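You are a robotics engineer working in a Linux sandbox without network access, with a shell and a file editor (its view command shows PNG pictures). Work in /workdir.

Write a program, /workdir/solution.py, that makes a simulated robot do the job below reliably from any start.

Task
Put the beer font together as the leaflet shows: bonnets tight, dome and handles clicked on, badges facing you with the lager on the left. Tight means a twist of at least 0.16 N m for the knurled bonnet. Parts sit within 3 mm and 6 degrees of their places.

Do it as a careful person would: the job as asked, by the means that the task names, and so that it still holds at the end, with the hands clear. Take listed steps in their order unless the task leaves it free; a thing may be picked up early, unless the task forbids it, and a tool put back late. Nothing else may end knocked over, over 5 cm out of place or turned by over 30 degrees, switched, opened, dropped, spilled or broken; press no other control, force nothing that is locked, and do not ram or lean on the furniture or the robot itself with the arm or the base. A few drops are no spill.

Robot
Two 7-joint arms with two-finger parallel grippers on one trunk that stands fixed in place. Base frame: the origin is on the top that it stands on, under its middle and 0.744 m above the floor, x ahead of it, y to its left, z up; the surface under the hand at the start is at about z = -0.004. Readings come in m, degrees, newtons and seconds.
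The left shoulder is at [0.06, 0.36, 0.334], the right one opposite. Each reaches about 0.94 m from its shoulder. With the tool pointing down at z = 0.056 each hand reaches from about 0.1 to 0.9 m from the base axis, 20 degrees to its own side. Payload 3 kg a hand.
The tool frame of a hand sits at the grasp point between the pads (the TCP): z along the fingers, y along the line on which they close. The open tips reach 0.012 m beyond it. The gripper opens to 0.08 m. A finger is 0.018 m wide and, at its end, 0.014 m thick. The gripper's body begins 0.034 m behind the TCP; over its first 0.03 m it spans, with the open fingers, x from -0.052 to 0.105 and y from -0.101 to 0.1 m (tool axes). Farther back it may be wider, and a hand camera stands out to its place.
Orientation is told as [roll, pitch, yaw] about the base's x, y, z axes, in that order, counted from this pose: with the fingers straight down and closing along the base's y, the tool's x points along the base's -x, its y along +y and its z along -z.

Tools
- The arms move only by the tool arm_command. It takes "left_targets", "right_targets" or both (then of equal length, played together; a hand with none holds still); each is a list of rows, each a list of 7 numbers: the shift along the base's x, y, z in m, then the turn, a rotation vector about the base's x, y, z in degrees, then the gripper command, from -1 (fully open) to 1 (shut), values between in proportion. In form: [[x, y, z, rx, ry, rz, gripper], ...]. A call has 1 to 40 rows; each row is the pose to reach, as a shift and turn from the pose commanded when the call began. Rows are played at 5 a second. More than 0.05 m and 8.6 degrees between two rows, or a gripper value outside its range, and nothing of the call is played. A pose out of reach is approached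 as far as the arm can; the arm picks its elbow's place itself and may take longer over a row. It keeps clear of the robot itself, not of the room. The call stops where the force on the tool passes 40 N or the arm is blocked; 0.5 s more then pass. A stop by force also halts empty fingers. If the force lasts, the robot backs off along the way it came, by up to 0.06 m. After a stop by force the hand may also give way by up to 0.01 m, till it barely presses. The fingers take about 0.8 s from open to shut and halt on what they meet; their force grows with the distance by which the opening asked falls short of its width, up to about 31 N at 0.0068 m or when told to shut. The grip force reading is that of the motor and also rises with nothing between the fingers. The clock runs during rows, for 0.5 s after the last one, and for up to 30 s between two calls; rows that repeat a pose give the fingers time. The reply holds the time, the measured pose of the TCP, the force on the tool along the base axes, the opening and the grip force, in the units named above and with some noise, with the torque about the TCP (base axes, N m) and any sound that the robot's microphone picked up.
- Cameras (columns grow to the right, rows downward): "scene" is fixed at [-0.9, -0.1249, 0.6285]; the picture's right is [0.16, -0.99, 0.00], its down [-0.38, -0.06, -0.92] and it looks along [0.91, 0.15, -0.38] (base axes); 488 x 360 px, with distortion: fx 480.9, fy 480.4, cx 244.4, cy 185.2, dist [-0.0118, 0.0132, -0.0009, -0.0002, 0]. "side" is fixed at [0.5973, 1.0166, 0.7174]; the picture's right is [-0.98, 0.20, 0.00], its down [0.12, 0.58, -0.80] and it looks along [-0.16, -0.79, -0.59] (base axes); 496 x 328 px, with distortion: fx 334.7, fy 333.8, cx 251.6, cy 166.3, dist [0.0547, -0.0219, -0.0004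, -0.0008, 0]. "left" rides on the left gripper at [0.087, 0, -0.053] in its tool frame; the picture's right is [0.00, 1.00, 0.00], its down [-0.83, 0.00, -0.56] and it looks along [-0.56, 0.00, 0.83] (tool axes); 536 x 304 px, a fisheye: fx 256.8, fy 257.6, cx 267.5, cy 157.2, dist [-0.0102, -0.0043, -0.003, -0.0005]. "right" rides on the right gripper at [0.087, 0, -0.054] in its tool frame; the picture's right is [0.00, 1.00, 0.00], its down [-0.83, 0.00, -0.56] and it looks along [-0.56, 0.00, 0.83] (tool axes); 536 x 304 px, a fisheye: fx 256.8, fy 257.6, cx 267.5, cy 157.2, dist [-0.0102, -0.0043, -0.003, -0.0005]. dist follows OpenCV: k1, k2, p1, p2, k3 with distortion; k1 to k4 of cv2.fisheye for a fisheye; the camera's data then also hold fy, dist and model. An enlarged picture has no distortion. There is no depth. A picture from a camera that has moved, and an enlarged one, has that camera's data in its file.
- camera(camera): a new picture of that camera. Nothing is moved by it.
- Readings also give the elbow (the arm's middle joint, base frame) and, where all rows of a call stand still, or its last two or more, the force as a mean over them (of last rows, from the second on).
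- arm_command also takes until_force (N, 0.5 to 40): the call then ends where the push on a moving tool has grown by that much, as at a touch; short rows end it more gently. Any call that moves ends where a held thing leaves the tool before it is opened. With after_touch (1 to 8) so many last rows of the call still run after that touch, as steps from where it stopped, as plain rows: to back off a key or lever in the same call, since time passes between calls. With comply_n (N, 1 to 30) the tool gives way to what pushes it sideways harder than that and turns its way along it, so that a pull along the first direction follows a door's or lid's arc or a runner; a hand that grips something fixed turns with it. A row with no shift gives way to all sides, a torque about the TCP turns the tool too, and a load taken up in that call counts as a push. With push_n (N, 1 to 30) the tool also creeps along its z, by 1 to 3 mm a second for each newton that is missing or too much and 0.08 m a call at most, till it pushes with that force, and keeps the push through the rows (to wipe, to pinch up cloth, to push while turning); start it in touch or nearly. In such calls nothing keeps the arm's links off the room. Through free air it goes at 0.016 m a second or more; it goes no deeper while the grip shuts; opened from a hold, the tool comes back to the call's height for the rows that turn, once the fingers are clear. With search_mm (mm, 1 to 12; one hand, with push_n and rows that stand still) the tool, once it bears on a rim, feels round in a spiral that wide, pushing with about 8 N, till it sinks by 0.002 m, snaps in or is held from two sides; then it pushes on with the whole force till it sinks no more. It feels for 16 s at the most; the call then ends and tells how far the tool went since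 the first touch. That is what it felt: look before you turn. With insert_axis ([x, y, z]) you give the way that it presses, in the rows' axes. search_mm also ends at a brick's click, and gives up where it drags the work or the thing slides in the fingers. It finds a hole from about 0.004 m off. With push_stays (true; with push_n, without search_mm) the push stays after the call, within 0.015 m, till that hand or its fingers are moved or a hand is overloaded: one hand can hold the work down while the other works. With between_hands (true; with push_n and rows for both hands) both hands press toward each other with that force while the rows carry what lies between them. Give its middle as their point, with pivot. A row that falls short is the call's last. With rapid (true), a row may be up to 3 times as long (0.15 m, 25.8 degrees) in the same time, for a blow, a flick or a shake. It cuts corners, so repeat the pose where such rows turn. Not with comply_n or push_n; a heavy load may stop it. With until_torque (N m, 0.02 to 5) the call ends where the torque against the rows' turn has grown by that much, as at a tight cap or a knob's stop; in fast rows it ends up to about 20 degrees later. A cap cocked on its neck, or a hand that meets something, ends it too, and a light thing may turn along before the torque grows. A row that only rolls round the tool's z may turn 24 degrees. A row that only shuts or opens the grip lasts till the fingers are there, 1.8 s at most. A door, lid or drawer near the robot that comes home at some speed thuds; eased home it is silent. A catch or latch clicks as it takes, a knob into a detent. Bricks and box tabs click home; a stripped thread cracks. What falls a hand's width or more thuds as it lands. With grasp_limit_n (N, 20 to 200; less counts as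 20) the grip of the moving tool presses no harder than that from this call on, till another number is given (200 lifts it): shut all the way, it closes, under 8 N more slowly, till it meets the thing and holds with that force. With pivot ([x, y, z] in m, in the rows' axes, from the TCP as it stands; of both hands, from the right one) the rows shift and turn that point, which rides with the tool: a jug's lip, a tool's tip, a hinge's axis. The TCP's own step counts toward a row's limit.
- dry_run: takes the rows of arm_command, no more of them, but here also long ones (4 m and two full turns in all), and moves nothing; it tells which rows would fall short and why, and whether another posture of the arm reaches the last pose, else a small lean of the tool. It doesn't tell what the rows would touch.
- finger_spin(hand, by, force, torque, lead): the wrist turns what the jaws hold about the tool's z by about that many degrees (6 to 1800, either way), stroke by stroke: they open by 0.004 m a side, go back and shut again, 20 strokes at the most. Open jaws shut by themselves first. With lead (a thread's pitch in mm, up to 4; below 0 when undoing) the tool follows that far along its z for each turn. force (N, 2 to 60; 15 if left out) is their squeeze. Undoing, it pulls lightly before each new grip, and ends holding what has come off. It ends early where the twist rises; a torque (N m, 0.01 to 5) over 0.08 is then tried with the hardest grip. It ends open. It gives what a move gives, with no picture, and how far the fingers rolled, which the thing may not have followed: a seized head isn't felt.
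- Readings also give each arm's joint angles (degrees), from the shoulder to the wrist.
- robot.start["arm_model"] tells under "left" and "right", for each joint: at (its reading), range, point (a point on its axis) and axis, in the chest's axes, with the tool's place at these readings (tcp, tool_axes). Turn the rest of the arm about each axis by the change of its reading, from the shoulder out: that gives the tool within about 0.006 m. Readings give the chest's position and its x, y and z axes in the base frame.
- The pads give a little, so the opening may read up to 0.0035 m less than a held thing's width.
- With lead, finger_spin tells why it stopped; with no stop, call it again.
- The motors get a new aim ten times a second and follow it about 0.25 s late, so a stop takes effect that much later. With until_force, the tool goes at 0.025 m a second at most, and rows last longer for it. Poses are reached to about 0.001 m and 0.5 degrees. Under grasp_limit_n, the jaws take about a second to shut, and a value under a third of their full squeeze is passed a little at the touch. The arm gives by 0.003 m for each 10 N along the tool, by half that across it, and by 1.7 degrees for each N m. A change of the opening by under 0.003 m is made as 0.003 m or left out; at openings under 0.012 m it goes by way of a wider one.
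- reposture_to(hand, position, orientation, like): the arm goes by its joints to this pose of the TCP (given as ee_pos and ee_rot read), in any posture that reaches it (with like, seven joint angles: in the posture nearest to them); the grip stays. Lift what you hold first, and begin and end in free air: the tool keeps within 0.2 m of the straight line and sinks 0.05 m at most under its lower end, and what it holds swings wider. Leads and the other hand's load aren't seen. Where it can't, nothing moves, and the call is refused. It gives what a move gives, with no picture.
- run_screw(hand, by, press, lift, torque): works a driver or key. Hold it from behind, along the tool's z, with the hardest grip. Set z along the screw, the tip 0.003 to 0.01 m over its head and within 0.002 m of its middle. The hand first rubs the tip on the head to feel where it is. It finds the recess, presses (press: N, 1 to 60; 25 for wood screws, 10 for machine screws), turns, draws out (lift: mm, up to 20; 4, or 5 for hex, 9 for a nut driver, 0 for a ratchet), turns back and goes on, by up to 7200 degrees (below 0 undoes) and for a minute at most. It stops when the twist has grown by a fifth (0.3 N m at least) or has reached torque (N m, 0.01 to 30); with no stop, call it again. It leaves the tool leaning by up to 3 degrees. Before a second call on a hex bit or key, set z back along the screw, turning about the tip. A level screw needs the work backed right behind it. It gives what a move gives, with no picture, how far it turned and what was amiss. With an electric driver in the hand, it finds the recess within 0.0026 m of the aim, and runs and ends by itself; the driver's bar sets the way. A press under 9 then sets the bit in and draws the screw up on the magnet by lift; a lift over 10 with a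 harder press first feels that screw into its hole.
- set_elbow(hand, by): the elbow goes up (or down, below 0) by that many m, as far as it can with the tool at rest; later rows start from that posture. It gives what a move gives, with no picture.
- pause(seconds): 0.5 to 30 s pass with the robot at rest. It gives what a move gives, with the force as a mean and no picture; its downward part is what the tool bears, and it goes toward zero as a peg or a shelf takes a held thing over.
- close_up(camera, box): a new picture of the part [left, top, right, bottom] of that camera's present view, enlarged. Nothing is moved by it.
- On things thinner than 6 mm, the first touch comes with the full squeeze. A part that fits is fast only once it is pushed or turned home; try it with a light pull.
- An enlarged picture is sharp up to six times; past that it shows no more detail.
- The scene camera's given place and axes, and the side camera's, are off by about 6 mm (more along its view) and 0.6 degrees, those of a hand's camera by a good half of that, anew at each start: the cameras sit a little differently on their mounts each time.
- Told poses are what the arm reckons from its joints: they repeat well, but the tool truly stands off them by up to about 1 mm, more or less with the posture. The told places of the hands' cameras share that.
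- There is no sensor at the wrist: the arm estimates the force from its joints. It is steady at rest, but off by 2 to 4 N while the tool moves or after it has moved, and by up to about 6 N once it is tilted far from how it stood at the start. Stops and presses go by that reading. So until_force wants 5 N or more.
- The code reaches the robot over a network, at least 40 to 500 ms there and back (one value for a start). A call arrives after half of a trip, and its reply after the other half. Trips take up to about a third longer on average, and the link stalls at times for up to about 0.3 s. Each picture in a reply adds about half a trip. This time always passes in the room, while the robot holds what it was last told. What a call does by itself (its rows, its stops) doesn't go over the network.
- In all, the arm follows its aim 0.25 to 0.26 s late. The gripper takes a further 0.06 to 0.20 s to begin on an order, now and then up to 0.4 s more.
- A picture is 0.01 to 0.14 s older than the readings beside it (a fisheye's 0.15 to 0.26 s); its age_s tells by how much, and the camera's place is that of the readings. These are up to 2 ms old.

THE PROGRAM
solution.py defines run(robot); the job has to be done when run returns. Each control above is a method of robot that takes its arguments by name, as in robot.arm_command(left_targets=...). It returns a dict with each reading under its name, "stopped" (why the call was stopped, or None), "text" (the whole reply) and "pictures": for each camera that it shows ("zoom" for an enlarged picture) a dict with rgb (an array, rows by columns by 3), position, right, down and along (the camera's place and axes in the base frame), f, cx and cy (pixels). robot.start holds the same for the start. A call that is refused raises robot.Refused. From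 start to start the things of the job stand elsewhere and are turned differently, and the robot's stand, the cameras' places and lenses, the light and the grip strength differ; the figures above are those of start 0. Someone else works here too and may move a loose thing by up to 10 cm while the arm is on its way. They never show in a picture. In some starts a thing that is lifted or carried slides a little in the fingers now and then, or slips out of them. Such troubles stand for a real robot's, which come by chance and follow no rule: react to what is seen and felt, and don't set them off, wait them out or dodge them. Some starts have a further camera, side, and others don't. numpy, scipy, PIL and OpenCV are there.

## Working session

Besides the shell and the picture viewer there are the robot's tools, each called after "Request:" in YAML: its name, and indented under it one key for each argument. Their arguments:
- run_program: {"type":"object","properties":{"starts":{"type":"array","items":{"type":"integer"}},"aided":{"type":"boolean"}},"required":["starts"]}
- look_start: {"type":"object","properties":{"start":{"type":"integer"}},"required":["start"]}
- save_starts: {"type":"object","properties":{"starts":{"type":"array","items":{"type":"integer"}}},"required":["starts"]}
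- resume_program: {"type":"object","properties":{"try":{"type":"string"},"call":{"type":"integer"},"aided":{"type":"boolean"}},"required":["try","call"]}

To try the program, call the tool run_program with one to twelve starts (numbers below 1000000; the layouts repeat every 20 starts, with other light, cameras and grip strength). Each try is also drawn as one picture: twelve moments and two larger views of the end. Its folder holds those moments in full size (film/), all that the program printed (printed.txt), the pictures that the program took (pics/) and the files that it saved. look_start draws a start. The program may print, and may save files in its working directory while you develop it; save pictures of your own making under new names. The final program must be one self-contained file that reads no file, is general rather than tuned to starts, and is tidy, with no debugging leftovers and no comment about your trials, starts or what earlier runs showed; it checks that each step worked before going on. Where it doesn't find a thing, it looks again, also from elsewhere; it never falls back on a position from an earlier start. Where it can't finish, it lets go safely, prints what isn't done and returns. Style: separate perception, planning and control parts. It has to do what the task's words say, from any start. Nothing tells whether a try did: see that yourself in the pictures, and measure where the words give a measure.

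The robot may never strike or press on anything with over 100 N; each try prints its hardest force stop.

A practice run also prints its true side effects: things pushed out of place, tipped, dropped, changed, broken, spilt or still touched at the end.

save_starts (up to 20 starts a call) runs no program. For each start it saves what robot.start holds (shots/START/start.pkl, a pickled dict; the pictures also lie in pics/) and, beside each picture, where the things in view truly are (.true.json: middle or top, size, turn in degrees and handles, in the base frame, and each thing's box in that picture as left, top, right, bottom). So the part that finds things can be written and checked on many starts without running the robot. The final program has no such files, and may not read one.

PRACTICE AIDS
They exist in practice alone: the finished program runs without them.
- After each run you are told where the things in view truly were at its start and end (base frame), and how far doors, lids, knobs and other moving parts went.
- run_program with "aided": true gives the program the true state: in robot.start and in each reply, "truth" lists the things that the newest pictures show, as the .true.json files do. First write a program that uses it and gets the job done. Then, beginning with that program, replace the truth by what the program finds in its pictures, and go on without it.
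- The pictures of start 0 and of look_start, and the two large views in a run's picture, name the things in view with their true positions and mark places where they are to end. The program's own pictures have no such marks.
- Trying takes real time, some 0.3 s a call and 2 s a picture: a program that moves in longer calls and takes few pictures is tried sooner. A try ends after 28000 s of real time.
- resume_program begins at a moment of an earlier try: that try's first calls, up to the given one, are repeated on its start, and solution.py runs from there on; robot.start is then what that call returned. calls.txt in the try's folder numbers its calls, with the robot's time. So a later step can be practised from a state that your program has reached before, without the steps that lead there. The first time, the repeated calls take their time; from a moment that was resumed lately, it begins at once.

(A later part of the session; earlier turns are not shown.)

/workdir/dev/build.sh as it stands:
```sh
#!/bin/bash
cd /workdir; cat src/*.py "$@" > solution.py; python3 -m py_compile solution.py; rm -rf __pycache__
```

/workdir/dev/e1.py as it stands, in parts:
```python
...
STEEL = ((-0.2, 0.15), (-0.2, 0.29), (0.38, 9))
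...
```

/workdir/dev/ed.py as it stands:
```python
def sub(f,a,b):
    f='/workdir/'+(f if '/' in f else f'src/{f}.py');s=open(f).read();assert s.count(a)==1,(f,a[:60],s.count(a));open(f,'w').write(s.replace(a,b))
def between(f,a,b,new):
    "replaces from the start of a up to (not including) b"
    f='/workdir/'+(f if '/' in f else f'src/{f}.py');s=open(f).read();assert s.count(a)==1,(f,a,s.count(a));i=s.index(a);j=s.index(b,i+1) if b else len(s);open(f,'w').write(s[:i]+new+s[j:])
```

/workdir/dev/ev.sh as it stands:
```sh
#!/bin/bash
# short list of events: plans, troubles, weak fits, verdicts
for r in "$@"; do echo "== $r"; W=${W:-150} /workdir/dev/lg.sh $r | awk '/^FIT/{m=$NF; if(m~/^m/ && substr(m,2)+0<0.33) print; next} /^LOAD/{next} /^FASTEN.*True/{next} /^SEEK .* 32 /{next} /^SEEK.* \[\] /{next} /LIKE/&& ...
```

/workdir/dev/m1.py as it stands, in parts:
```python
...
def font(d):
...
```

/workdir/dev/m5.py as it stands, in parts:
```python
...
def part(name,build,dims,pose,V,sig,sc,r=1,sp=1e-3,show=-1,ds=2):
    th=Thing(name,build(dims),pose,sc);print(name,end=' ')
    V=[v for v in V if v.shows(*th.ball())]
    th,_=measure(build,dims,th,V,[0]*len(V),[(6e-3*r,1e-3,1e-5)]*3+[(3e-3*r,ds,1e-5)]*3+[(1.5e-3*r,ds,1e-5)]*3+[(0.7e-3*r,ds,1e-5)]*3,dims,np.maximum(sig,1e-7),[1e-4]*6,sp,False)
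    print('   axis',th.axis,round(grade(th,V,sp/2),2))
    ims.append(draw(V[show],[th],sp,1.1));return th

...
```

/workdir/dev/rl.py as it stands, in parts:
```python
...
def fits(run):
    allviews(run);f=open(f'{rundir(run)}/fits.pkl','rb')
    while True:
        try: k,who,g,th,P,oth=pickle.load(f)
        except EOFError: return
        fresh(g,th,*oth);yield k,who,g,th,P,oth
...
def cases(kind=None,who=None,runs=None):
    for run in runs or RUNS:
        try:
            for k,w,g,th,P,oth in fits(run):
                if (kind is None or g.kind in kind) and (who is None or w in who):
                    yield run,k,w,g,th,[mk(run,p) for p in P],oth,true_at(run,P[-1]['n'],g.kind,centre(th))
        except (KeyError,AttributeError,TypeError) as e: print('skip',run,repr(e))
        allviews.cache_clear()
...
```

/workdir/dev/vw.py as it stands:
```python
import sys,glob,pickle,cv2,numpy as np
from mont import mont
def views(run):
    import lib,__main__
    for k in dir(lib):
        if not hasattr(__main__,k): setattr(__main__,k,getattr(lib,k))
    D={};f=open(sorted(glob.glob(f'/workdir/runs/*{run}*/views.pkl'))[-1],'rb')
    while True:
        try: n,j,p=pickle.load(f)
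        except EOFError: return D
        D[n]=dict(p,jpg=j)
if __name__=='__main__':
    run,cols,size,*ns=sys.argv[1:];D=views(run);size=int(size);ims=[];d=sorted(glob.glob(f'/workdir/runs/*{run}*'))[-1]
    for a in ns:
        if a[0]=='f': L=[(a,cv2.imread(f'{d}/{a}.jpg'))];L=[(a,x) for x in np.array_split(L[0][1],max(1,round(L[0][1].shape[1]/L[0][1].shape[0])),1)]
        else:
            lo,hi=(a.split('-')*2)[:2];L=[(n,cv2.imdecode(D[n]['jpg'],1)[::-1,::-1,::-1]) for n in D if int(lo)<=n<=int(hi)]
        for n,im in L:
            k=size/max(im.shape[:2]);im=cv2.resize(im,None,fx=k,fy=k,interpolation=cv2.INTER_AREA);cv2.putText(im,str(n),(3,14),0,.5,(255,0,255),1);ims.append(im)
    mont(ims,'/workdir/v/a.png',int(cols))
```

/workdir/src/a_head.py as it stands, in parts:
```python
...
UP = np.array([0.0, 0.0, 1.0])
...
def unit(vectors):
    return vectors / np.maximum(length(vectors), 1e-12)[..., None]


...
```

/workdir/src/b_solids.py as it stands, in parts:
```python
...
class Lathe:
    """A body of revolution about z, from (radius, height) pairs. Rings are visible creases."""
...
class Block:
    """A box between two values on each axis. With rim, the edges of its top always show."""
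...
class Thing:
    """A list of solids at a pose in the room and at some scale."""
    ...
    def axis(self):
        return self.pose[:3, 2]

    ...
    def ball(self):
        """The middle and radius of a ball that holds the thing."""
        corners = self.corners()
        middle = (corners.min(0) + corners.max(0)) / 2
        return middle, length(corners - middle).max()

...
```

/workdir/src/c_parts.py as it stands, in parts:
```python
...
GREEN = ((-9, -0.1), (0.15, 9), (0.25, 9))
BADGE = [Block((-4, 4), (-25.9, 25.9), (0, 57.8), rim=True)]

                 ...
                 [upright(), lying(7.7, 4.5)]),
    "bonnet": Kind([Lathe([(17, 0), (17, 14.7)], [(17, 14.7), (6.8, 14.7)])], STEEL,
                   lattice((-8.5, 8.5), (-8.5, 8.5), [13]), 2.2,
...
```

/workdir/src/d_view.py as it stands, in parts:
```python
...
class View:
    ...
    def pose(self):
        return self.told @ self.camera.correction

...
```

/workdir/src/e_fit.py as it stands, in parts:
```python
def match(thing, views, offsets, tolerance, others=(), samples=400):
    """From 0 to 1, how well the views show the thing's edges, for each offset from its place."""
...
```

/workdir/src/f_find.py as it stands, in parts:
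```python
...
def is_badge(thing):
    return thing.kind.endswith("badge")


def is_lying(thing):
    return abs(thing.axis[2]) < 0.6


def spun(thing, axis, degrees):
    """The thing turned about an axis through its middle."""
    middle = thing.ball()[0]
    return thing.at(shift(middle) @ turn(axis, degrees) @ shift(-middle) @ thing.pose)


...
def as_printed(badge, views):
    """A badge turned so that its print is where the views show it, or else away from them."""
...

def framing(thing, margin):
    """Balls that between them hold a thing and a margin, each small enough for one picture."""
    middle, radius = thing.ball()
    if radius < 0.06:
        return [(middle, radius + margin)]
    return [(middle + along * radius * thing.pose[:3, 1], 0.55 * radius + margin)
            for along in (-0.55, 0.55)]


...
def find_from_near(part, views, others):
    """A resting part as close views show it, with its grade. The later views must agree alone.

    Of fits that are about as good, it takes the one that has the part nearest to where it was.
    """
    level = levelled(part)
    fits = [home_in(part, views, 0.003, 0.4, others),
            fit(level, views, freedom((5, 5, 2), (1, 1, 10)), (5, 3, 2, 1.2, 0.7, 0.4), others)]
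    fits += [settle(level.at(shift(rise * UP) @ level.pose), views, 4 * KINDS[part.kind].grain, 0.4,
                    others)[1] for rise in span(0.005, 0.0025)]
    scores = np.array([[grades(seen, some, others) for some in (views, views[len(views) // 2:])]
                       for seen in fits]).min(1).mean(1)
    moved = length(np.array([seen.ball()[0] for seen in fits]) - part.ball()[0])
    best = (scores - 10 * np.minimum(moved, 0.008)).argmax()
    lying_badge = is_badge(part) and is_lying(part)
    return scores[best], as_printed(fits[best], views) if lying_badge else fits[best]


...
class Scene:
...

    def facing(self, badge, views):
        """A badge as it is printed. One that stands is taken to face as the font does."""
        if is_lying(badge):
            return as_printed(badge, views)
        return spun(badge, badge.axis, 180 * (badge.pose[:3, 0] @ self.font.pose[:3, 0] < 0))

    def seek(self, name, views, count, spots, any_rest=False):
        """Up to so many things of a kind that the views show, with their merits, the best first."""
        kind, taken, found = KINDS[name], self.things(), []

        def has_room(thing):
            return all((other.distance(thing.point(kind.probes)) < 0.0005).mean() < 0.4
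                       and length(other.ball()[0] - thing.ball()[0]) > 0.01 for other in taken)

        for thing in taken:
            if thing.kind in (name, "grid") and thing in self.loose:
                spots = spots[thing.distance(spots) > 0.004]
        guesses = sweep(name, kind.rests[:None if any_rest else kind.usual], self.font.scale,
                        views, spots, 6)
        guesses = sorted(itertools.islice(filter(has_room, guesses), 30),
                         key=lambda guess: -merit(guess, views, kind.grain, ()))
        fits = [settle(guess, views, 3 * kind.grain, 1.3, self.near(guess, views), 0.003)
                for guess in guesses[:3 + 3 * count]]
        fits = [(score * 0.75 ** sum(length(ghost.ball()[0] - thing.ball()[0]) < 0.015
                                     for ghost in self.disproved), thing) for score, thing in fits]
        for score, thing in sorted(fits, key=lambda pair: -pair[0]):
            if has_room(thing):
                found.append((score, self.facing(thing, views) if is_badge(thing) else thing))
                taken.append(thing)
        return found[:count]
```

```bash
cd /workdir/dev; cat > t55.py <<'E'
from rl import *
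import sys
for run,k,w,g,th,V,oth,x in cases(('bonnet',),('inspect',),sys.argv[1:] or None):
    z=14.7*((V[-1].eye-th.origin)@th.axis>0)
    def ring(r,tol=.0005): return match(Thing('ring',[Lathe([(r,z),(r,z)],[(r,z)],outlined=False),Lathe([(17,z-.01),(17,z)],outlined=False)][::-1],th.pose,th.scale),V,np.zeros((1,3)),tol,oth)[0]
    print(run,k,f'ax{th.axis[2]:.2f} face{z:.0f} cos{unit(V[-1].eye-th.origin)@th.axis:.2f}','tilt',x and x.get('tilt',0),np.array([ring(r) for r in (6.3,6.8,7.3,11.7,12.2,12.7,13.2,13.7)]).round(2))
E
python t55.py 035_start25 035_start28 035_start29 035_start31 034_start22 034_start23 034_start24 030_start19 030_start21 029_start16 029_start18
```

```text
035_start25 23 ax1.00 face15 cos0.78 tilt 0 [0. 0. 0. 0. 0. 0. 0. 0.]
035_start25 25 ax1.00 face15 cos0.78 tilt 180 [0. 0. 0. 0. 0. 0. 0. 0.]
035_start25 54 ax1.00 face15 cos0.94 tilt 0 [0. 0. 0. 0. 0. 0. 0. 0.]
035_start25 56 ax-1.00 face0 cos-0.38 tilt 0 [0. 0. 0. 0. 0. 0. 0. 0.]
035_start25 59 ax0.02 face0 cos-0.94 tilt 90 [0. 0. 0. 0. 0. 0. 0. 0.]
035_start25 60 ax0.01 face0 cos-0.95 tilt 90 [0. 0. 0. 0. 0. 0. 0. 0.]
035_start25 61 ax0.03 face0 cos-0.95 tilt 90 [0. 0. 0. 0. 0. 0. 0. 0.]
035_start25 62 ax-0.02 face0 cos-0.96 tilt 90 [0. 0. 0. 0. 0. 0. 0. 0.]
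035_start25 63 ax0.01 face0 cos-0.96 tilt 90 [0. 0. 0. 0. 0. 0. 0. 0.]
035_start25 64 ax-0.01 face0 cos-0.96 tilt 90 [0. 0. 0. 0. 0. 0. 0. 0.]
035_start28 23 ax1.00 face15 cos0.78 tilt 0 [0. 0. 0. 0. 0. 0. 0. 0.]
035_start28 25 ax1.00 face15 cos0.76 tilt 0 [0. 0. 0. 0. 0. 0. 0. 0.]
035_start28 60 ax-0.04 face0 cos-0.08 tilt 180 [0. 0. 0. 0. 0. 0. 0. 0.]
035_start28 61 ax-0.06 face0 cos-0.10 tilt 180 [0. 0. 0. 0. 0. 0. 0. 0.]
035_start29 37 ax1.00 face15 cos0.75 tilt 0 [0. 0. 0. 0. 0. 0. 0. 0.]
035_start29 39 ax1.00 face15 cos0.76 tilt 0 [0. 0. 0. 0. 0. 0. 0. 0.]
035_start29 56 ax1.00 face15 cos0.77 tilt 0 [0. 0. 0. 0. 0. 0. 0. 0.]
035_start29 58 ax0.14 face0 cos-0.79 tilt 0 [0. 0. 0. 0. 0. 0. 0. 0.]
035_start29 59 ax0.28 face0 cos-0.69 tilt 0 [0. 0. 0. 0. 0. 0. 0. 0.]
035_start29 60 ax-0.24 face15 cos0.46 tilt 90 [0. 0. 0. 0. 0. 0. 0. 0.]
035_start29 61 ax0.19 face0 cos-0.76 tilt 0 [0. 0. 0. 0. 0. 0. 0. 0.]
035_start31 25 ax1.00 face15 cos0.79 tilt 0 [0. 0. 0. 0. 0. 0. 0. 0.]
035_start31 27 ax1.00 face15 cos0.79 tilt 0 [0. 0. 0. 0. 0. 0. 0. 0.]
034_start22 21 ax1.00 face15 cos0.79 tilt 0 [0. 0. 0. 0. 0. 0. 0. 0.]
034_start22 36 ax1.00 face15 cos0.79 tilt 0 [0. 0. 0. 0. 0. 0. 0. 0.]
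034_start23 23 ax1.00 face15 cos0.95 tilt 0 [0. 0. 0. 0. 0. 0. 0. 0.]
034_start23 44 ax1.00 face15 cos0.67 tilt 0 [0. 0. 0. 0. 0. 0. 0. 0.]
034_start24 24 ax1.00 face15 cos0.81 tilt 0 [0. 0. 0. 0. 0. 0. 0. 0.]
034_start24 39 ax1.00 face15 cos0.94 tilt 0 [0. 0. 0. 0. 0. 0. 0. 0.]
030_start19 25 ax1.00 face15 cos0.78 tilt 0 [0. 0. 0. 0. 0. 0. 0. 0.]
030_start19 40 ax1.00 face15 cos0.78 tilt 0 [0. 0. 0. 0. 0. 0. 0. 0.]
030_start21 21 ax1.00 face15 cos0.79 tilt 0 [0. 0. 0. 0. 0. 0. 0. 0.]
030_start21 36 ax1.00 face15 cos0.78 tilt 0 [0. 0. 0. 0. 0. 0. 0. 0.]
029_start16 27 ax1.00 face15 cos0.77 tilt 0 [0. 0. 0. 0. 0. 0. 0. 0.]
029_start16 45 ax1.00 face15 cos0.77 tilt 0 [0. 0. 0. 0. 0. 0. 0. 0.]
029_start18 32 ax1.00 face15 cos0.77 tilt 0 [0. 0. 0. 0. 0. 0. 0. 0.]
029_start18 54 ax1.00 face15 cos0.78 tilt 0 [0. 0. 0. 0. 0. 0. 0. 0.]
```

```bash
cd /workdir/dev; sed -i 's/\[Lathe(\[(r,z),(r,z)\],\[(r,z)\],outlined=False),Lathe(\[(17,z-.01),(17,z)\],outlined=False)\]\[::-1\]/[Lathe([(r,z),(r,z)],[(r,z)],outlined=False)]/' t55.py
python t55.py 035_start25 035_start28 035_start29 035_start31 034_start22 034_start23 034_start24 030_start19 030_start21 029_start16 029_start18
```

```text
035_start25 23 ax1.00 face15 cos0.78 tilt 0 [ 0.69  0.68  0.45 -0.08 -0.08 -0.08 -0.09 -0.1 ]
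035_start25 25 ax1.00 face15 cos0.78 tilt 180 [-0.09 -0.1  -0.13  0.24  0.38  0.38  0.41  0.47]
035_start25 54 ax1.00 face15 cos0.94 tilt 0 [ 0.77  0.6   0.43 -0.07 -0.08 -0.08 -0.08 -0.09]
035_start25 56 ax-1.00 face0 cos-0.38 tilt 0 [ 0.63  0.66  0.57 -0.12 -0.12 -0.12 -0.11 -0.1 ]
035_start25 59 ax0.02 face0 cos-0.94 tilt 90 [ 0.42  0.42  0.35 -0.06 -0.06 -0.06 -0.07 -0.07]
035_start25 60 ax0.01 face0 cos-0.95 tilt 90 [ 0.04 -0.01  0.02  0.16  0.4   0.29  0.2   0.41]
035_start25 61 ax0.03 face0 cos-0.95 tilt 90 [ 0.42  0.46  0.37 -0.07 -0.06 -0.07 -0.07 -0.07]
035_start25 62 ax-0.02 face0 cos-0.96 tilt 90 [0.1  0.03 0.03 0.18 0.42 0.25 0.26 0.34]
035_start25 63 ax0.01 face0 cos-0.96 tilt 90 [ 0.47  0.46  0.33 -0.07 -0.07 -0.07 -0.07 -0.08]
035_start25 64 ax-0.01 face0 cos-0.96 tilt 90 [ 0.11  0.03 -0.01  0.2   0.4   0.27  0.25  0.36]
035_start28 23 ax1.00 face15 cos0.78 tilt 0 [ 0.6   0.61  0.39 -0.06 -0.06 -0.07 -0.08 -0.09]
035_start28 25 ax1.00 face15 cos0.76 tilt 0 [ 0.76  0.89  0.72 -0.09 -0.09 -0.09 -0.09 -0.09]
035_start28 60 ax-0.04 face0 cos-0.08 tilt 180 [-0.03 -0.03 -0.03  0.05  0.06  0.07  0.08  0.08]
035_start28 61 ax-0.06 face0 cos-0.10 tilt 180 [-0.03 -0.03 -0.03  0.05  0.06  0.08  0.08  0.08]
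035_start29 37 ax1.00 face15 cos0.75 tilt 0 [ 0.7   0.86  0.7  -0.06 -0.06 -0.05 -0.05 -0.06]
035_start29 39 ax1.00 face15 cos0.76 tilt 0 [ 0.59  0.54  0.36 -0.07 -0.07 -0.07 -0.08 -0.08]
035_start29 56 ax1.00 face15 cos0.77 tilt 0 [ 0.43  0.5   0.54 -0.07 -0.07 -0.08 -0.08 -0.09]
035_start29 58 ax0.14 face0 cos-0.79 tilt 0 [ 0.    0.   -0.    0.03  0.03  0.03  0.02  0.01]
035_start29 59 ax0.28 face0 cos-0.69 tilt 0 [-0.02 -0.01 -0.    0.03  0.03  0.02  0.01  0.  ]
035_start29 60 ax-0.24 face15 cos0.46 tilt 90 [-0. -0. -0. -0. -0.  0.  0.  0.]
035_start29 61 ax0.19 face0 cos-0.76 tilt 0 [-0.02 -0.02 -0.02 -0.02 -0.02 -0.02 -0.01 -0.  ]
035_start31 25 ax1.00 face15 cos0.79 tilt 0 [ 0.74  0.9   0.69 -0.04 -0.03 -0.03 -0.03 -0.05]
035_start31 27 ax1.00 face15 cos0.79 tilt 0 [ 0.69  0.87  0.68 -0.05 -0.04 -0.04 -0.04 -0.05]
034_start22 21 ax1.00 face15 cos0.79 tilt 0 [ 0.65  0.53  0.34 -0.05 -0.06 -0.07 -0.08 -0.09]
034_start22 36 ax1.00 face15 cos0.79 tilt 0 [ 0.63  0.58  0.38 -0.04 -0.03 -0.04 -0.05 -0.07]
034_start23 23 ax1.00 face15 cos0.95 tilt 0 [ 0.81  0.62  0.39 -0.06 -0.07 -0.08 -0.08 -0.08]
034_start23 44 ax1.00 face15 cos0.67 tilt 0 [ 0.52  0.53  0.4  -0.05 -0.06 -0.07 -0.08 -0.09]
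034_start24 24 ax1.00 face15 cos0.81 tilt 0 [ 0.58  0.46  0.27 -0.09 -0.1  -0.1  -0.1  -0.11]
034_start24 39 ax1.00 face15 cos0.94 tilt 0 [ 0.78  0.68  0.38 -0.08 -0.08 -0.07 -0.07 -0.07]
030_start19 25 ax1.00 face15 cos0.78 tilt 0 [ 0.54  0.49  0.41 -0.03 -0.04 -0.04 -0.05 -0.07]
030_start19 40 ax1.00 face15 cos0.78 tilt 0 [ 0.75  0.9   0.7  -0.09 -0.09 -0.09 -0.1  -0.1 ]
030_start21 21 ax1.00 face15 cos0.79 tilt 0 [ 0.77  0.83  0.56 -0.07 -0.07 -0.07 -0.07 -0.07]
030_start21 36 ax1.00 face15 cos0.78 tilt 0 [ 0.77  0.81  0.54 -0.07 -0.07 -0.08 -0.09 -0.1 ]
029_start16 27 ax1.00 face15 cos0.77 tilt 0 [ 0.74  0.88  0.72 -0.09 -0.09 -0.09 -0.09 -0.09]
029_start16 45 ax1.00 face15 cos0.77 tilt 0 [ 0.76  0.91  0.75 -0.09 -0.08 -0.08 -0.08 -0.08]
029_start18 32 ax1.00 face15 cos0.77 tilt 0 [ 0.62  0.56  0.34 -0.05 -0.05 -0.06 -0.07 -0.08]
029_start18 54 ax1.00 face15 cos0.78 tilt 0 [ 0.48  0.49  0.47 -0.08 -0.09 -0.1  -0.1  -0.1 ]
```

```bash
cd /workdir/dev; python - <<'E'
from ed import *
sub('c_parts','[(17, 14.7), (6.8, 14.7)])], STEEL,','[(17, 14.7), (HOLE, 14.7), (BORE, 0)])], STEEL,')
sub('c_parts','BADGE = [Block(','HOLE, BORE = 6.7, 12.4\nBADGE = [Block(')
sub('f_find','''def framing(thing, margin):''','''def as_bored(bonnet, views):
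    """A bonnet turned so that the hole in its top and the bore below are as the views show them."""
    doubt = 0.0
    for view in views:
        from_above = (view.eye - bonnet.ball()[0]) @ bonnet.axis > 0
        face = bonnet.solids[0].profile[int(from_above), 1]
        rings = [Lathe([(radius, face)], [(radius, face)], outlined=False) for radius in (HOLE, BORE)]
        hole, bore = (match(Thing("ring", [ring], bonnet.pose, bonnet.scale), [view],
                            np.zeros((1, 3)), 0.0006)[0] for ring in rings)
        doubt += bore - hole if from_above else hole - bore
    return spun(bonnet, bonnet.pose[:3, 0], 180 * (doubt > 0.25))


def framing(thing, margin):''')
sub('f_find','''    lying_badge = is_badge(part) and is_lying(part)
    return scores[best], as_printed(fits[best], views) if lying_badge else fits[best]
''','''    seen = fits[best]
    if part.kind in ("seal", "bonnet"):
        seen = spun(seen, UP, 180 * (seen.axis @ part.axis < 0))
    return scores[best], as_shown(seen, views)
''')
sub('f_find','''def framing(thing, margin):''','''def as_shown(part, views):
    """A part whose outline is the same either way round, turned as the views show it to be."""
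    if is_badge(part) and is_lying(part):
        return as_printed(part, views)
    return as_bored(part, views) if part.kind == "bonnet" else part


def framing(thing, margin):''')
between('f_find','    def facing(self, badge, views):','    def seek(self','''    def facing(self, part, views):
        """A part the way round that it is seen to be. A standing badge faces as the font does."""
        if is_badge(part) and not is_lying(part):
            return spun(part, part.axis, 180 * (part.pose[:3, 0] @ self.font.pose[:3, 0] < 0))
        return as_shown(part, views)

''')
sub('f_find','self.facing(thing, views) if is_badge(thing) else thing','self.facing(thing, views)')
E
cat ed.py; grep -n "def facing" -A9 ../src/f_find.py; cat ../src/i_plan.py
```

```text
def sub(f,a,b):
    f='/workdir/'+(f if '/' in f else f'src/{f}.py');s=open(f).read();assert s.count(a)==1,(f,a[:60],s.count(a));open(f,'w').write(s.replace(a,b))
def between(f,a,b,new):
    "replaces from the start of a up to (not including) b"
    f='/workdir/'+(f if '/' in f else f'src/{f}.py');s=open(f).read();assert s.count(a)==1,(f,a,s.count(a));i=s.index(a);j=s.index(b,i+1) if b else len(s);open(f,'w').write(s[:i]+new+s[j:])
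363:    def facing(self, part, views):
364-        """A part the way round that it is seen to be. A standing badge faces as the font does."""
365-        if is_badge(part) and not is_lying(part):
366-            return spun(part, part.axis, 180 * (part.pose[:3, 0] @ self.font.pose[:3, 0] < 0))
367-        return as_shown(part, views)
368-
369-    def seek(self, name, views, count, spots, any_rest=False):
370-        """Up to so many things of a kind that the views show, with their merits, the best first."""
371-        kind, taken, found = KINDS[name], self.things(), []
372-
class Place(NamedTuple):
    """A pose for a part, the height from which it is lowered, and the side that it comes from."""
    pose: np.ndarray
    height: float = 0.03
    away: np.ndarray = 0.04 * UP


class Step(NamedTuple):
    """One step of the leaflet: a part and its seat in the font's drawing.

    Above the height of mouth the part is in free air; below that of snag it has found its way in.
    """
    title: str
    kind: str
    seat: tuple
    mouth: float
    snag: float

    def place(self, font):
        depth = (self.mouth - self.seat[2]) * font.scale * MM
        if self.kind in ("tray", "grid"):
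            return Place(font.frame(*self.seat), depth + 0.02, font.pose[:3, :3] @ (-0.04, 0, 0.03))
        return Place(font.frame(*self.seat), depth + 0.03)

    def has_entered(self, font, part):
        """Whether a part has found its way into the seat."""
        foot = font.drawn(part.origin)
        return (length(foot[:2] - self.seat[:2]) < 4 and foot[2] < self.snag + 1
                and angle_between(part.axis, UP) < 20)

    def is_home(self, font, part):
        """Whether a part sits as it should.

        A seal need only be in, for the piston seats it. A piston may lean until its bonnet is on.
        """
        if self.kind == "seal":
            return self.has_entered(font, part)
        seated = part.at(font.frame(*self.seat))
        proud = 0.0035 if self.kind in ("tray", "grid") else 0.0022
        aside, lean = (0.0045, 9) if self.kind == "piston" else (0.003, 4)
        return (length((part.ball()[0] - seated.ball()[0])[:2]) < aside
                and (part.corners() - seated.corners())[:, 2].max() < proud
                and angle_between(part.axis, UP) < lean)


class Hold(NamedTuple):
    """The tool's pose on a part, the part's width there, and how much this is to be avoided.

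    With a skew, the tool comes askew by that much, and its pads turn the part as they close.
    """
    grip: np.ndarray
    width: float
    cost: float = 0.0
    skew: np.ndarray = np.eye(4)


class Approach(NamedTuple):
    """Tool poses that lead to a grasp or a place, the posture for the first, and the opening."""
    poses: np.ndarray = None
    posture: np.ndarray = None
    opening: float = 0.0
    cost: float = math.inf


class Plan(NamedTuple):
    """How to take a part. With a stopover, it is to be set down there, not on its seat."""
    part: Thing
    arm: "Arm"
    hold: Hold
    approach: Approach
    stopover: Place = None


FINGER_TIP, WIDEST = 12.0, 0.08
MAKESHIFT = 5.0  # holds that cost this much will do to move a part, but not to fit it


def from_above(floor, tilt, yaw=0, x=0.0, y=0.0, depth=7.0):
    """A grip on an upright part, with the finger tips reaching down to floor (mm)."""
    angle = math.radians(tilt)
    height = floor + (FINGER_TIP - depth) * math.cos(angle) + PAD_HALF * abs(math.sin(angle))
    return (shift(x * MM, y * MM, height * MM) @ turn("z", yaw) @ turn("y", tilt) @ DOWNWARD
            @ shift(0, 0, -depth * MM))


def from_aside(height, bite, tilt):
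    """A grip on a lying part, with the finger tips reaching bite (mm) past its axis."""
    angle = math.radians(tilt)
    back = max(PAD_HALF * (abs(math.sin(angle)) + abs(math.cos(angle))) - bite, 0)
    return (shift(math.copysign(back, tilt) * MM, 0, height * MM) @ turn("y", tilt) @ DOWNWARD
            @ shift(0, 0, -PAD_MIDDLE * MM))


def either_way(*values):
    return sorted({sign * value for value in values for sign in (1, -1)})


def slant(tilt):
    """How much a tilt is to be avoided. One below zero also flattens the camera's view."""
    return tilt if tilt > 0 else -2 * tilt


def tray_holds(size):
    for tilt, way, along in lattice((0, 15, -15, 30, -30, 45), (90, -90), either_way(0, 20, 45, 60)):
        yield Hold(from_above(8.5 * size, tilt, way, 43.7 * size, along * size), 2.7,
                   slant(tilt) / 35 + abs(along) / 60)
    for tilt, way in lattice((0, 15, -15, 30, 45), (0, 180)):
        yield Hold(from_above(6 * size, tilt, way, 0, 85.4 * size), 9.3, 1.2 + slant(tilt) / 40)


def grid_holds():
    for tilt, yaw in lattice((0, 10, -10, 18, -18, 28, 40, 50), range(0, 180, 15)):
        yield Hold(from_above(5.5, tilt, yaw), 16, slant(tilt) / 25)


def badge_holds(size):
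    tilts = (0, 15, -15, 30, -30, 45, 60)
    for tilt, yaw, along in lattice(tilts, (90, -90), either_way(0, 13)):
        yield Hold(from_above(58 * size - 20, tilt, yaw, 0, along), 8,
                   slant(tilt) / 50 + abs(along) / 20)
    for tilt, yaw in lattice(tilts, (0, 180)):
        yield Hold(from_above(58 * size - 13, tilt, yaw), 52, 1 + slant(tilt) / 50)
    for tilt, yaw, height in lattice(either_way(*range(45, 136, 15)), (0, 180), (54, 29, 4)):
        yield Hold(turn("z", yaw) @ from_aside(height * size, 4 * size - 1.5, tilt), 52,
                   2 + abs(abs(tilt) - 90) / 60 + MAKESHIFT * (height < 50))
    for tilt, yaw, way in lattice(either_way(90), (0, 180), (90, -90)):
        yield Hold(shift(0, 0, 29 * size * MM) @ turn("z", yaw) @ turn("x", way)
                   @ from_aside(0, 4 * size - 1.5, tilt), 58, MAKESHIFT + 2.5)


def rod_holds(size, top, reach, middle, bite, width):
    """Holds on a piston or a handle, which may stand or lie."""
    for tilt in (0, 15, -15, 30, -30, 45):
        yield Hold(from_above(top * size - reach, tilt), width, slant(tilt) / 25)
    for tilt, along in lattice(either_way(45, 60, 75, 90, 105), either_way(0, 0.15)):
        yield Hold(from_aside((middle + along * top) * size, bite * size, tilt), width,
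                   2 + abs(abs(tilt) - 75) / 100 + 4 * abs(along))
    for tilt, skew, along in lattice(either_way(50, 70, 90, 110, 130), either_way(0, 20, 40),
                                     (0.3, 0.5, 0.75)):
        height, angle = along * top * size, math.radians(abs(skew))
        yield Hold(from_aside(height, 4.5, tilt),
                   (width + 3 + 2 * PAD_HALF * math.sin(angle)) / math.cos(angle),
                   MAKESHIFT + abs(abs(tilt) - 90) / 60 + 2 * angle + abs(along - 0.5),
                   shift(0, 0, height * MM) @ turn("x", skew) @ shift(0, 0, -height * MM))
    for floor, yaw, aside in lattice((-4, -1, 1), (0, 180), either_way(0, 3, 6)):
        endwise = shift(0, 0, top * size * MM / 2) @ turn("x", 90) @ from_above(floor, 0, yaw, aside)
        yield Hold(endwise, top, MAKESHIFT + 2.5 + floor / 4 + abs(aside) / 10)


def ring_holds(size, floor, width, top):
    """Holds on a seal, a bonnet or the dome. The last ones serve to right it."""
    for tilt in (0, 10, -10, 20, -20, 30):
        yield Hold(from_above(floor * size, tilt), width, (abs(tilt) + slant(tilt)) / 16)
    for tilt in (-30, 40, 50, 60):
        yield Hold(from_above(floor * size - 2, tilt, depth=PAD_MIDDLE), width,
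                   MAKESHIFT + abs(tilt) / 50)
    for height, tilts in ((top * size / 2 + 3.5, either_way(45, 60, 75, 90, 110, 130)),
                          (top * size - 14, (-125, -130, -135, -155, 150, 155, 180))):
        for tilt in tilts:
            yield Hold(from_aside(height, width * size / 2 - 1.5, tilt), width, MAKESHIFT + 1.5)


def holds(part):
    """The ways to hold a part, but for those that its symmetry adds."""
    size = part.scale
    drawn = {"tray": tray_holds(size), "grid": grid_holds(),
             "lager badge": badge_holds(size), "cider badge": badge_holds(size),
             "piston": rod_holds(size, 50, 15, 38, 4.8, 12),
             "handle": rod_holds(size, 72, 24, 44, 8, 24),
             "seal": ring_holds(size, 3.5, 15.4, 9), "bonnet": ring_holds(size, 5, 34, 14.7),
             "dome": ring_holds(size, 9.5, 52, 28)}[part.kind]
    body = body_points(0.02)
    return [hold._replace(width=hold.width * size * MM) for hold in drawn
            if part.distance(apply(part.pose @ hold.grip, body)).min() > 0.002]


def present_hold(arm):
    return Hold(inverse(arm.load.pose), arm.width + 0.0015)


def lean_of(part, step=90):
    """How far a part leans, in whole steps. A badge that leans on its face counts as below zero."""
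    lean = step * round(angle_between(part.axis, UP) / step)
    return lean if is_round(part) or part.pose[2, 0] < 0 else -lean


def is_awry(part):
    """Whether a part rests so that it is better righted before it is fitted."""
    return part.axis[2] < (-0.6 if part.kind in ("piston", "handle") else 0.9)


def righting_leans(part):
    """The leans at which to let go of a part that is awry, so that it settles nearer to upright."""
    return (90, 100) if part.axis[2] < -0.6 else (30, 45) if is_round(part) else (0,)


def on_level(part, lean):
    """A part as it would touch a bare top, over the origin, if it leant by that much."""
    part = part.at(turn("y", lean))
    return part.at(shift(*-part.ball()[0][:2], -part.surface(0.003)[:, 2].min()) @ part.pose)


def tool_poses(part, hold):
    """The tool's poses for a hold, one for each turn that leaves the part as it is."""
    if is_round(part):
        step = 5 if is_lying(part) else 10
    else:
        step = 360 if is_badge(part) else 180
    turns = np.array([turn("z", yaw) for yaw in range(0, 360, step)])
    return part.pose @ turns @ hold.skew @ hold.grip


def clears_table(part, hold):
    """Whether a hold leaves the hand above a bare top on which the part rests."""
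    hand = np.vstack([finger_points(hold.width, 0.1), body_points(0.3)])
    return carried(tool_poses(part, hold), hand)[..., 2].min(1).max() > 0.001


def off_the_feet(part):
    """A small shift that takes a part away from the foot of an arm, if it lies against one."""
    away = ((part.surface(0.005)[:, None] - FEET * MM) * [1, 1, 0]).reshape(-1, 3)
    nearest = away[length(away).argmin()]
    return unit(nearest) * np.clip(0.105 - length(nearest), 0, 0.012)


def way_to_grasp(grasp, part, aside, short):
    """Two poses to look from, the grasp, and two that lead out."""
    far, near, rise, back = (0.046, 0.03, 0.006, 0.03) if short else (0.086, 0.036, 0.035, 0.04)
    lifted = shift(aside + max(rise, 0.02 * is_badge(part)) * UP) @ grasp
    return np.array([grasp @ shift(0, 0, -far), grasp @ shift(0, 0, -near), grasp, lifted,
                     lifted @ shift(0, 0, -back)])


def way_to_place(seated, place, short):
    """Two poses to look from, the one at the place, and two that lead out."""
    above, clear = shift(0, 0, place.height) @ seated, seated @ shift(0, 0, -0.035)
    away = shift(place.away * (0.2 if short else 1))
    aside = shift(0, 0.03 * (seated[2, 2] > -0.6), 0)  # a level hand's load hides the place
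    return np.array([away @ above @ aside, above, seated, clear, away @ clear])


class Planner:
    """Chooses arms, holds and ways that keep clear of the scene."""

    SPARE_OPENINGS = ((0.014, 0), (0.008, 0.5), (0.004, 1.5))

    def __init__(self, scene, arms):
        self.scene, self.arms = scene, arms
        self.failures, self.failed_holds = [], []
        self.berth = Thing("berth", berth_shape(), np.eye(4))

    def obstacles(self, without=None):
        return [*self.scene.things(without), self.berth]

    def space(self, arm, opening=None, load=None, without=None):
        others = [other.obstacle() for other in self.arms if other is not arm]
        return Space(arm.kinematics, self.obstacles(without) + others, self.scene.table,
                     opening or arm.width, load)

    def shun(self, arm, approach):
        """Makes approaches like one that has failed less welcome."""
        self.failures.append((arm, approach.poses[2]))

    def holds_on(self, part):
        """The holds on a part, the best first. Those like one that has failed cost more."""
        def doubt(hold):
            return sum(length(difference(failed.grip, hold.grip) * np.repeat([1, 0.03], 3)) < 0.005
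                       for kind, failed in self.failed_holds if kind == part.kind)

        return sorted((hold._replace(cost=hold.cost + 0.6 * doubt(hold)) for hold in holds(part)),
                      key=lambda hold: hold.cost)

    def misgivings(self, arm, tools):
        return sum(2.5 * (length(tools[:, :3, 3] - pose[:3, 3]) < 0.03)
                   * np.exp(-((tools - pose)[:, :3, :3] ** 2).sum((1, 2)) / 0.3)
                   for failed, pose in self.failures if failed is arm)

    def approaches(self, arm, part, grips, way, thorough, without):
        """For each hold on a part, the easiest approach that follows the way."""
        best = [Approach()] * len(grips)
        if not grips:
            return best
        tools = np.array([tool_poses(part, hold) for hold in grips])
        widths = np.array([hold.width for hold in grips])
        space = self.space(arm, without=without)
        owners, turns = np.nonzero((tools[..., 2, 2] < 0.3) & (np.abs(tools[..., 2, 1]) < 0.55))
        tools = tools[owners, turns]
        free = space.gap(carried(tools, body_points(0.03))) > 0.003
        tools, owners = tools[free], owners[free]
        for short, dislike in ((False, 0), (True, 1.2)):
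            rows = np.flatnonzero([best[owner].cost > dislike + 1.5 for owner in owners])
            ways = np.reshape([way(tool, short=short) for tool in tools[rows]], (-1, 5, 4, 4))
            openings, costs = self.ease_of_hand(arm, space, ways, widths[owners[rows]], part)
            rows, ways, openings, costs = (values[np.isfinite(costs)]
                                           for values in (rows, ways, openings, costs))
            postures, strain = space.reach(ways, thorough)
            costs += strain + dislike
            for owner, *approach in zip(owners[rows], ways, postures, openings,
                                        costs + costs ** 2 / 5):
                best[owner] = min(best[owner], Approach(*approach), key=lambda one: one.cost)
        return best

    def ease_of_hand(self, arm, space, ways, widths, part):
        """For each way: the best opening, and a cost for little room and for a blocked view."""
        openings, costs = np.zeros(len(ways)), np.full(len(ways), np.inf)
        for width, (spare, dislike) in itertools.product(set(widths), self.SPARE_OPENINGS):
            rows = np.flatnonzero((widths == width) & (costs > dislike) & (width + spare <= WIDEST))
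            found = dislike + space.tightness(ways[rows][:, (2, 1, 3)],
                                              finger_points(width + spare, 0.005), 0.0008, 0.002,
                                              table=False)
            openings[rows[found < costs[rows]]] = width + spare
            costs[rows] = np.minimum(costs[rows], found)
        rows = np.isfinite(costs)
        eyes = (ways[rows, 1] @ arm.camera.mount)[:, :3, 3]
        sight = np.linspace(eyes, part.ball()[0], 24, axis=1)[:, :-5]
        costs[rows] += (space.tightness(ways[rows], body_points(0.014), 0.003, 0.01)
                        + 1.5 * (space.gap(sight, table=False) < 0.002)
                        + self.misgivings(arm, ways[rows, 2]))
        return openings, costs

    def to_grasp(self, arm, part, grips, thorough=False, pose=None):
        there = part if pose is None else part.at(pose)
        way = functools.partial(way_to_grasp, part=there, aside=off_the_feet(there))
        return self.approaches(arm, there, grips, way, thorough, part)

    def to_place(self, arm, part, grips, place, thorough=False):
        return self.approaches(arm, part.at(place.pose), grips,
                               functools.partial(way_to_place, place=place), thorough, part)

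    def to_fit(self, parts, place, thorough):
        """The cost and plan of the easiest way to take one of the parts straight to a place."""
        lowest, plan = math.inf, None
        every = [hold for hold in self.holds_on(parts[0]) if hold.cost < MAKESHIFT]
        for first, last in ((0, 1), (1, 6), (6, 36), (36, None)):
            for arm, part in itertools.product(self.arms, parts):
                grips = [hold for hold in every[first:last] if hold.cost + 0.3 < lowest]
                pairs = [(hold, grasp) for hold, grasp
                         in zip(grips, self.to_grasp(arm, part, grips, thorough))
                         if hold.cost + grasp.cost < lowest]
                seats = self.to_place(arm, part, [hold for hold, _ in pairs], place, thorough)
                for (hold, grasp), seat in zip(pairs, seats):
                    cost = hold.cost + grasp.cost + seat.cost + 0.4 * arm.parked
                    if cost < lowest:
                        lowest, plan = cost, Plan(part, arm, hold, grasp)
        return lowest, plan

    def to_regrasp(self, part):
        """The easiest plan to take hold of a part where it sits, from above if that can be."""
        every, plan = [hold for hold in self.holds_on(part) if hold.cost < MAKESHIFT], None
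        for grips, thorough in ((every[:12], False), (every, True)):
            plans = [Plan(part, arm, hold, approach) for arm in self.arms
                     for hold, approach in zip(grips, self.to_grasp(arm, part, grips, thorough))]
            plan = min(plans, key=lambda plan: (3 * plan.hold.cost + plan.approach.cost
                                                + 0.4 * plan.arm.parked))
            if plan.approach.cost < math.inf:
                break
        return plan

    def free_spots(self, part, lean, seat):
        """Poses for the part on the open table, the roomiest and nearest first."""
        scene, level, found, chosen = self.scene, on_level(part, lean), [], []
        obstacles = [*self.obstacles(part), part.at(seat.pose)]
        spots = scene.within(lattice(np.arange(0.1, 0.66, 0.03), span(0.54, 0.03), [scene.table]))
        for yaw in range(0, 360 if lean else 1 if is_round(level) else 180, 30):
            turned = level.at(turn("z", yaw) @ level.pose)
            points = (spots[:, None] + turned.surface(0.03)).reshape(-1, 3)
            room = np.min([other.distance(points).reshape(len(spots), -1).min(1)
                           for other in obstacles], 0)
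            costs = 0.02 / np.clip(room, 0.001, 0.08) + length(spots - part.origin)
            found += [(costs[index], shift(spots[index]) @ turned.pose)
                      for index in np.flatnonzero(room > 0.018)]
        for _, pose in sorted(found, key=lambda pair: pair[0]):
            if all(length(difference(pose, other) * np.repeat([1, 0.1], 3)) > 0.08
                   for other in chosen):
                chosen.append(pose)
                yield pose

    def best_holds(self, part, grips, find):
        """For each arm, its few best holds, each with its cost and approach."""
        return {arm: sorted(((hold.cost + approach.cost, hold, approach) for hold, approach
                             in zip(grips, find(arm, part, grips, thorough=True))
                             if approach.cost < math.inf), key=lambda entry: entry[0])[:3]
                for arm in self.arms}

    def level_holds(self, part, *leans):
        """The holds that clear a bare top on which the part leans in each of these ways."""
        levels = [on_level(part, lean) for lean in leans]
        return [hold for hold in self.holds_on(part)
                if all(clears_table(level, hold) for level in levels)]

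    def cost_onward(self, part, pose, sequels):
        """The least cost of taking a part from a pose, given each arm's holds and their costs."""
        costs = [math.inf]
        for arm, entries in sequels.items():
            grasps = self.to_grasp(arm, part, [entry[1] for entry in entries], pose=pose)
            costs += [entry[0] + grasp.cost for entry, grasp in zip(entries, grasps)]
        return min(costs)

    def to_move(self, part, lean, seat, sequels=None):
        """The cost and plan of the easiest way to set a part down elsewhere, leaning so much.

        With sequels, one of those holds has to be possible there.
        """
        takes = self.best_holds(part, self.level_holds(part, lean), self.to_grasp)
        lowest, plan, usable = math.inf, None, 0
        for pose in itertools.islice(self.free_spots(part, lean, seat), 60 * any(takes.values())):
            onward = self.cost_onward(part, pose, sequels) if sequels else MAKESHIFT
            for arm, entries in takes.items():
                entries = [entry for entry in entries if entry[0] + onward < lowest]
                downs = self.to_place(arm, part, [Hold(*e[1][:2]) for e in entries], Place(pose))
                for (cost, hold, grasp), down in zip(entries, downs):
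                    if cost + down.cost + onward < lowest - 0.2:
                        lowest = cost + down.cost + onward
                        plan = Plan(part, arm, hold, grasp, Place(pose))
            usable += plan is not None
            if usable > 10:
                break
        return lowest + 1.5, plan

    def shifts(self, part, seat):
        """Moves that let a part be fitted next, that right it, or that let it be righted next."""
        lean = lean_of(part)
        grips = [hold for hold in self.level_holds(part, lean) if hold.cost < MAKESHIFT]
        seats = self.best_holds(part, grips, functools.partial(self.to_place, place=seat))
        yield self.to_move(part, lean, seat, seats)
        if is_awry(part):
            for righted in righting_leans(part):
                yield self.to_move(part, righted, seat)
            entries = [(hold.cost, hold) for hold in self.level_holds(part, lean, righted)[:8]]
            yield self.to_move(part, lean, seat, dict.fromkeys(self.arms, entries))

    def to_shift(self, part, seat):
        """The cost and plan of the easiest way to set a part down where it can be taken well."""
        return next((move for move in self.shifts(part, seat) if move[1]), (math.inf, None))

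    def choose(self, parts, step):
        """The plan for the next move toward a step, or None."""
        seat = step.place(self.scene.font)
        cost, plan = self.to_fit(parts, seat, False)
        if cost > 4:
            cost, plan = self.to_fit(parts, seat, True)
        for part in parts:
            if cost > 5.5:
                cost, plan = min((cost, plan), self.to_shift(part, seat), key=lambda pair: pair[0])
        return plan

    def adjusted(self, plan, seen):
        """A plan's approach, moved to where its part is now seen; None if that won't do."""
        approach, tools = plan.approach, tool_poses(seen, plan.hold)
        steps = np.array([difference(approach.poses[2], tool) for tool in tools])
        changes = length(steps * np.repeat([1, 0.03], 3))
        ways = tools[:, None] @ inverse(approach.poses[2]) @ approach.poses
        near = np.flatnonzero(changes < 0.02)
        space = self.space(plan.arm, without=seen)
        openings, costs = self.ease_of_hand(plan.arm, space, ways[near],
                                            np.full(len(near), plan.hold.width), seen)
        costs += 100 * changes[near] + space.follow(ways[near][:, 1:],
                                                    np.tile(plan.arm.posture, (len(near), 1)))[1]
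        if np.isfinite(costs).any():
            return approach._replace(poses=ways[near[costs.argmin()]],
                                     opening=openings[costs.argmin()])
        return approach._replace(poses=ways[changes.argmin()]) if changes.min() < 0.003 else None

    def to_seat(self, arm, step):
        """The approach for an arm's load to its seat; if there is no room, to just above that."""
        place = step.place(self.scene.font)
        for rise in (0, 0.002, 0.005):
            approach = self.to_place(arm, arm.load, [present_hold(arm)],
                                     place._replace(pose=shift(rise * UP) @ place.pose), True)[0]
            if approach.cost < math.inf:
                break
        return approach

    def allows(self, arm, poses):
        """Whether an arm, as it stands, can go through these poses with its hand's body clear."""
        space, way = self.space(arm), np.array([poses])
        return (space.tightness(way, body_points(0.014), 0.001, 0)
                + space.follow(way, arm.posture[None])[1])[0] < math.inf

    def to_set_down(self, arm, wanted, seat):
        """The place and approach for an arm's load: the wanted place, or else any that is free."""
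        part = arm.load.at(wanted.pose)
        others = map(Place, itertools.islice(self.free_spots(part, lean_of(part, 30), seat), 60))
        for place in itertools.chain([wanted], others):
            approach = self.to_place(arm, part, [present_hold(arm)], place, place is wanted)[0]
            if approach.cost < math.inf:
                break
        return place, approach

    def to_view(self, arm, target, distance, direction=UP):
        """A posture from which the arm's camera sees a point from about that direction."""
        slants = [(0, 0), *lattice((15, 30, 45), range(0, 360, 45))]
        poses, dislikes = [], []
        for (slant, bearing), yaw, pitch in itertools.product(slants, range(0, 360, 30), (0, 25)):
            outward = (turn("z", bearing) @ turn("y", slant))[:3, 2]
            pose = turn("z", yaw) @ turn("y", pitch) @ DOWNWARD
            camera = pose @ arm.camera.mount
            off_axis = angle_between(-outward, camera[:3, :3] @ (0, -0.15, 1))
            if off_axis < 14:
                poses.append(shift(target + distance * outward - camera[:3, 3]) @ pose)
                dislikes.append(angle_between(outward, direction) / 20 + off_axis / 40)
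        space, poses = self.space(arm), np.array(poses)
        free = space.tool_gap(poses) > 0.02
        postures, costs = space.reach(poses[free, None])
        costs += np.array(dislikes)[free]
        return postures[costs.argmin()] if np.isfinite(costs).any() else None

    def to_survey(self, arm):
        """Postures from which the arm's camera overlooks its half of the table."""
        sign, poses = SIDES[arm.side], []
        for x, y, yaw in ((0.38, 0.48, 10), (0.5, 0.22, -15), (0.36, 0.04, -50), (0.17, 0.12, -65)):
            pose = turn("z", yaw * sign) @ turn("y", 25) @ DOWNWARD
            poses.append(shift((x, y * sign, 0.53) - (pose @ arm.camera.mount)[:3, 3]) @ pose)
        postures, costs = self.space(arm).reach(np.array(poses)[:, None])
        return postures[np.isfinite(costs)]


class UnknownScene:
    """Stands in for the scene until it has been seen: nothing on the table is this tall."""

    table = 0.29

    @staticmethod
    def things(without=None):
        return [Thing("stand", stand_shape(), np.eye(4))]
```

```bash
cd /workdir; cat > /tmp/drops.py <<'E'
DROPS={'dome':['low'],'lager badge':['low'],'cider badge':['high'],'left handle':['high']}
SKIP=('drip tray','drip grid','left seal','left piston','left bonnet','right seal','right piston','right bonnet','left handle','right handle')
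MAX_CALLS=700
E
dev/build.sh /tmp/drops.py dev/dbg.py; cat dev/e.sh; cat /tmp/t45.txt
```

```text
#!/bin/bash
/workdir/dev/ev.sh "$@" | grep -v 'EXTRA {head' | grep -v '^ENTER.*True\|^SEEN.*True\|seen_on_seat seal\|^CHOOSE.*None\|^SHIFT.*inf\|^REFUSED\|left the tool$\|has slipped\|^#.* finge' | awk '/^CHOOSE/{split($0,a,","); if(a[4]+a[5]<4) next} /check_load/{if(substr($NF,2)+0>0.2) next} {print}' | sed -E 's/SETBACK the//; s/\.0([],])/\1/g; s/([0-9]\.[0-9][0-9])[0-9]{5,}/\1/g; s/ where it seems to be//; s/^(FIT[0-9]+ [a-z_]+ [a-z ]+) .* g/\1 g/; s/ [0-9]+s$//' | uniq
035_start31 grid 33,15x; tray 32,12x; dome 52,4x; lage 44,14x; cide 47; seal 72,72,2x; bonn 40,35,6x; pist 59,59,19x; hand 49,34,13x;  102s
```

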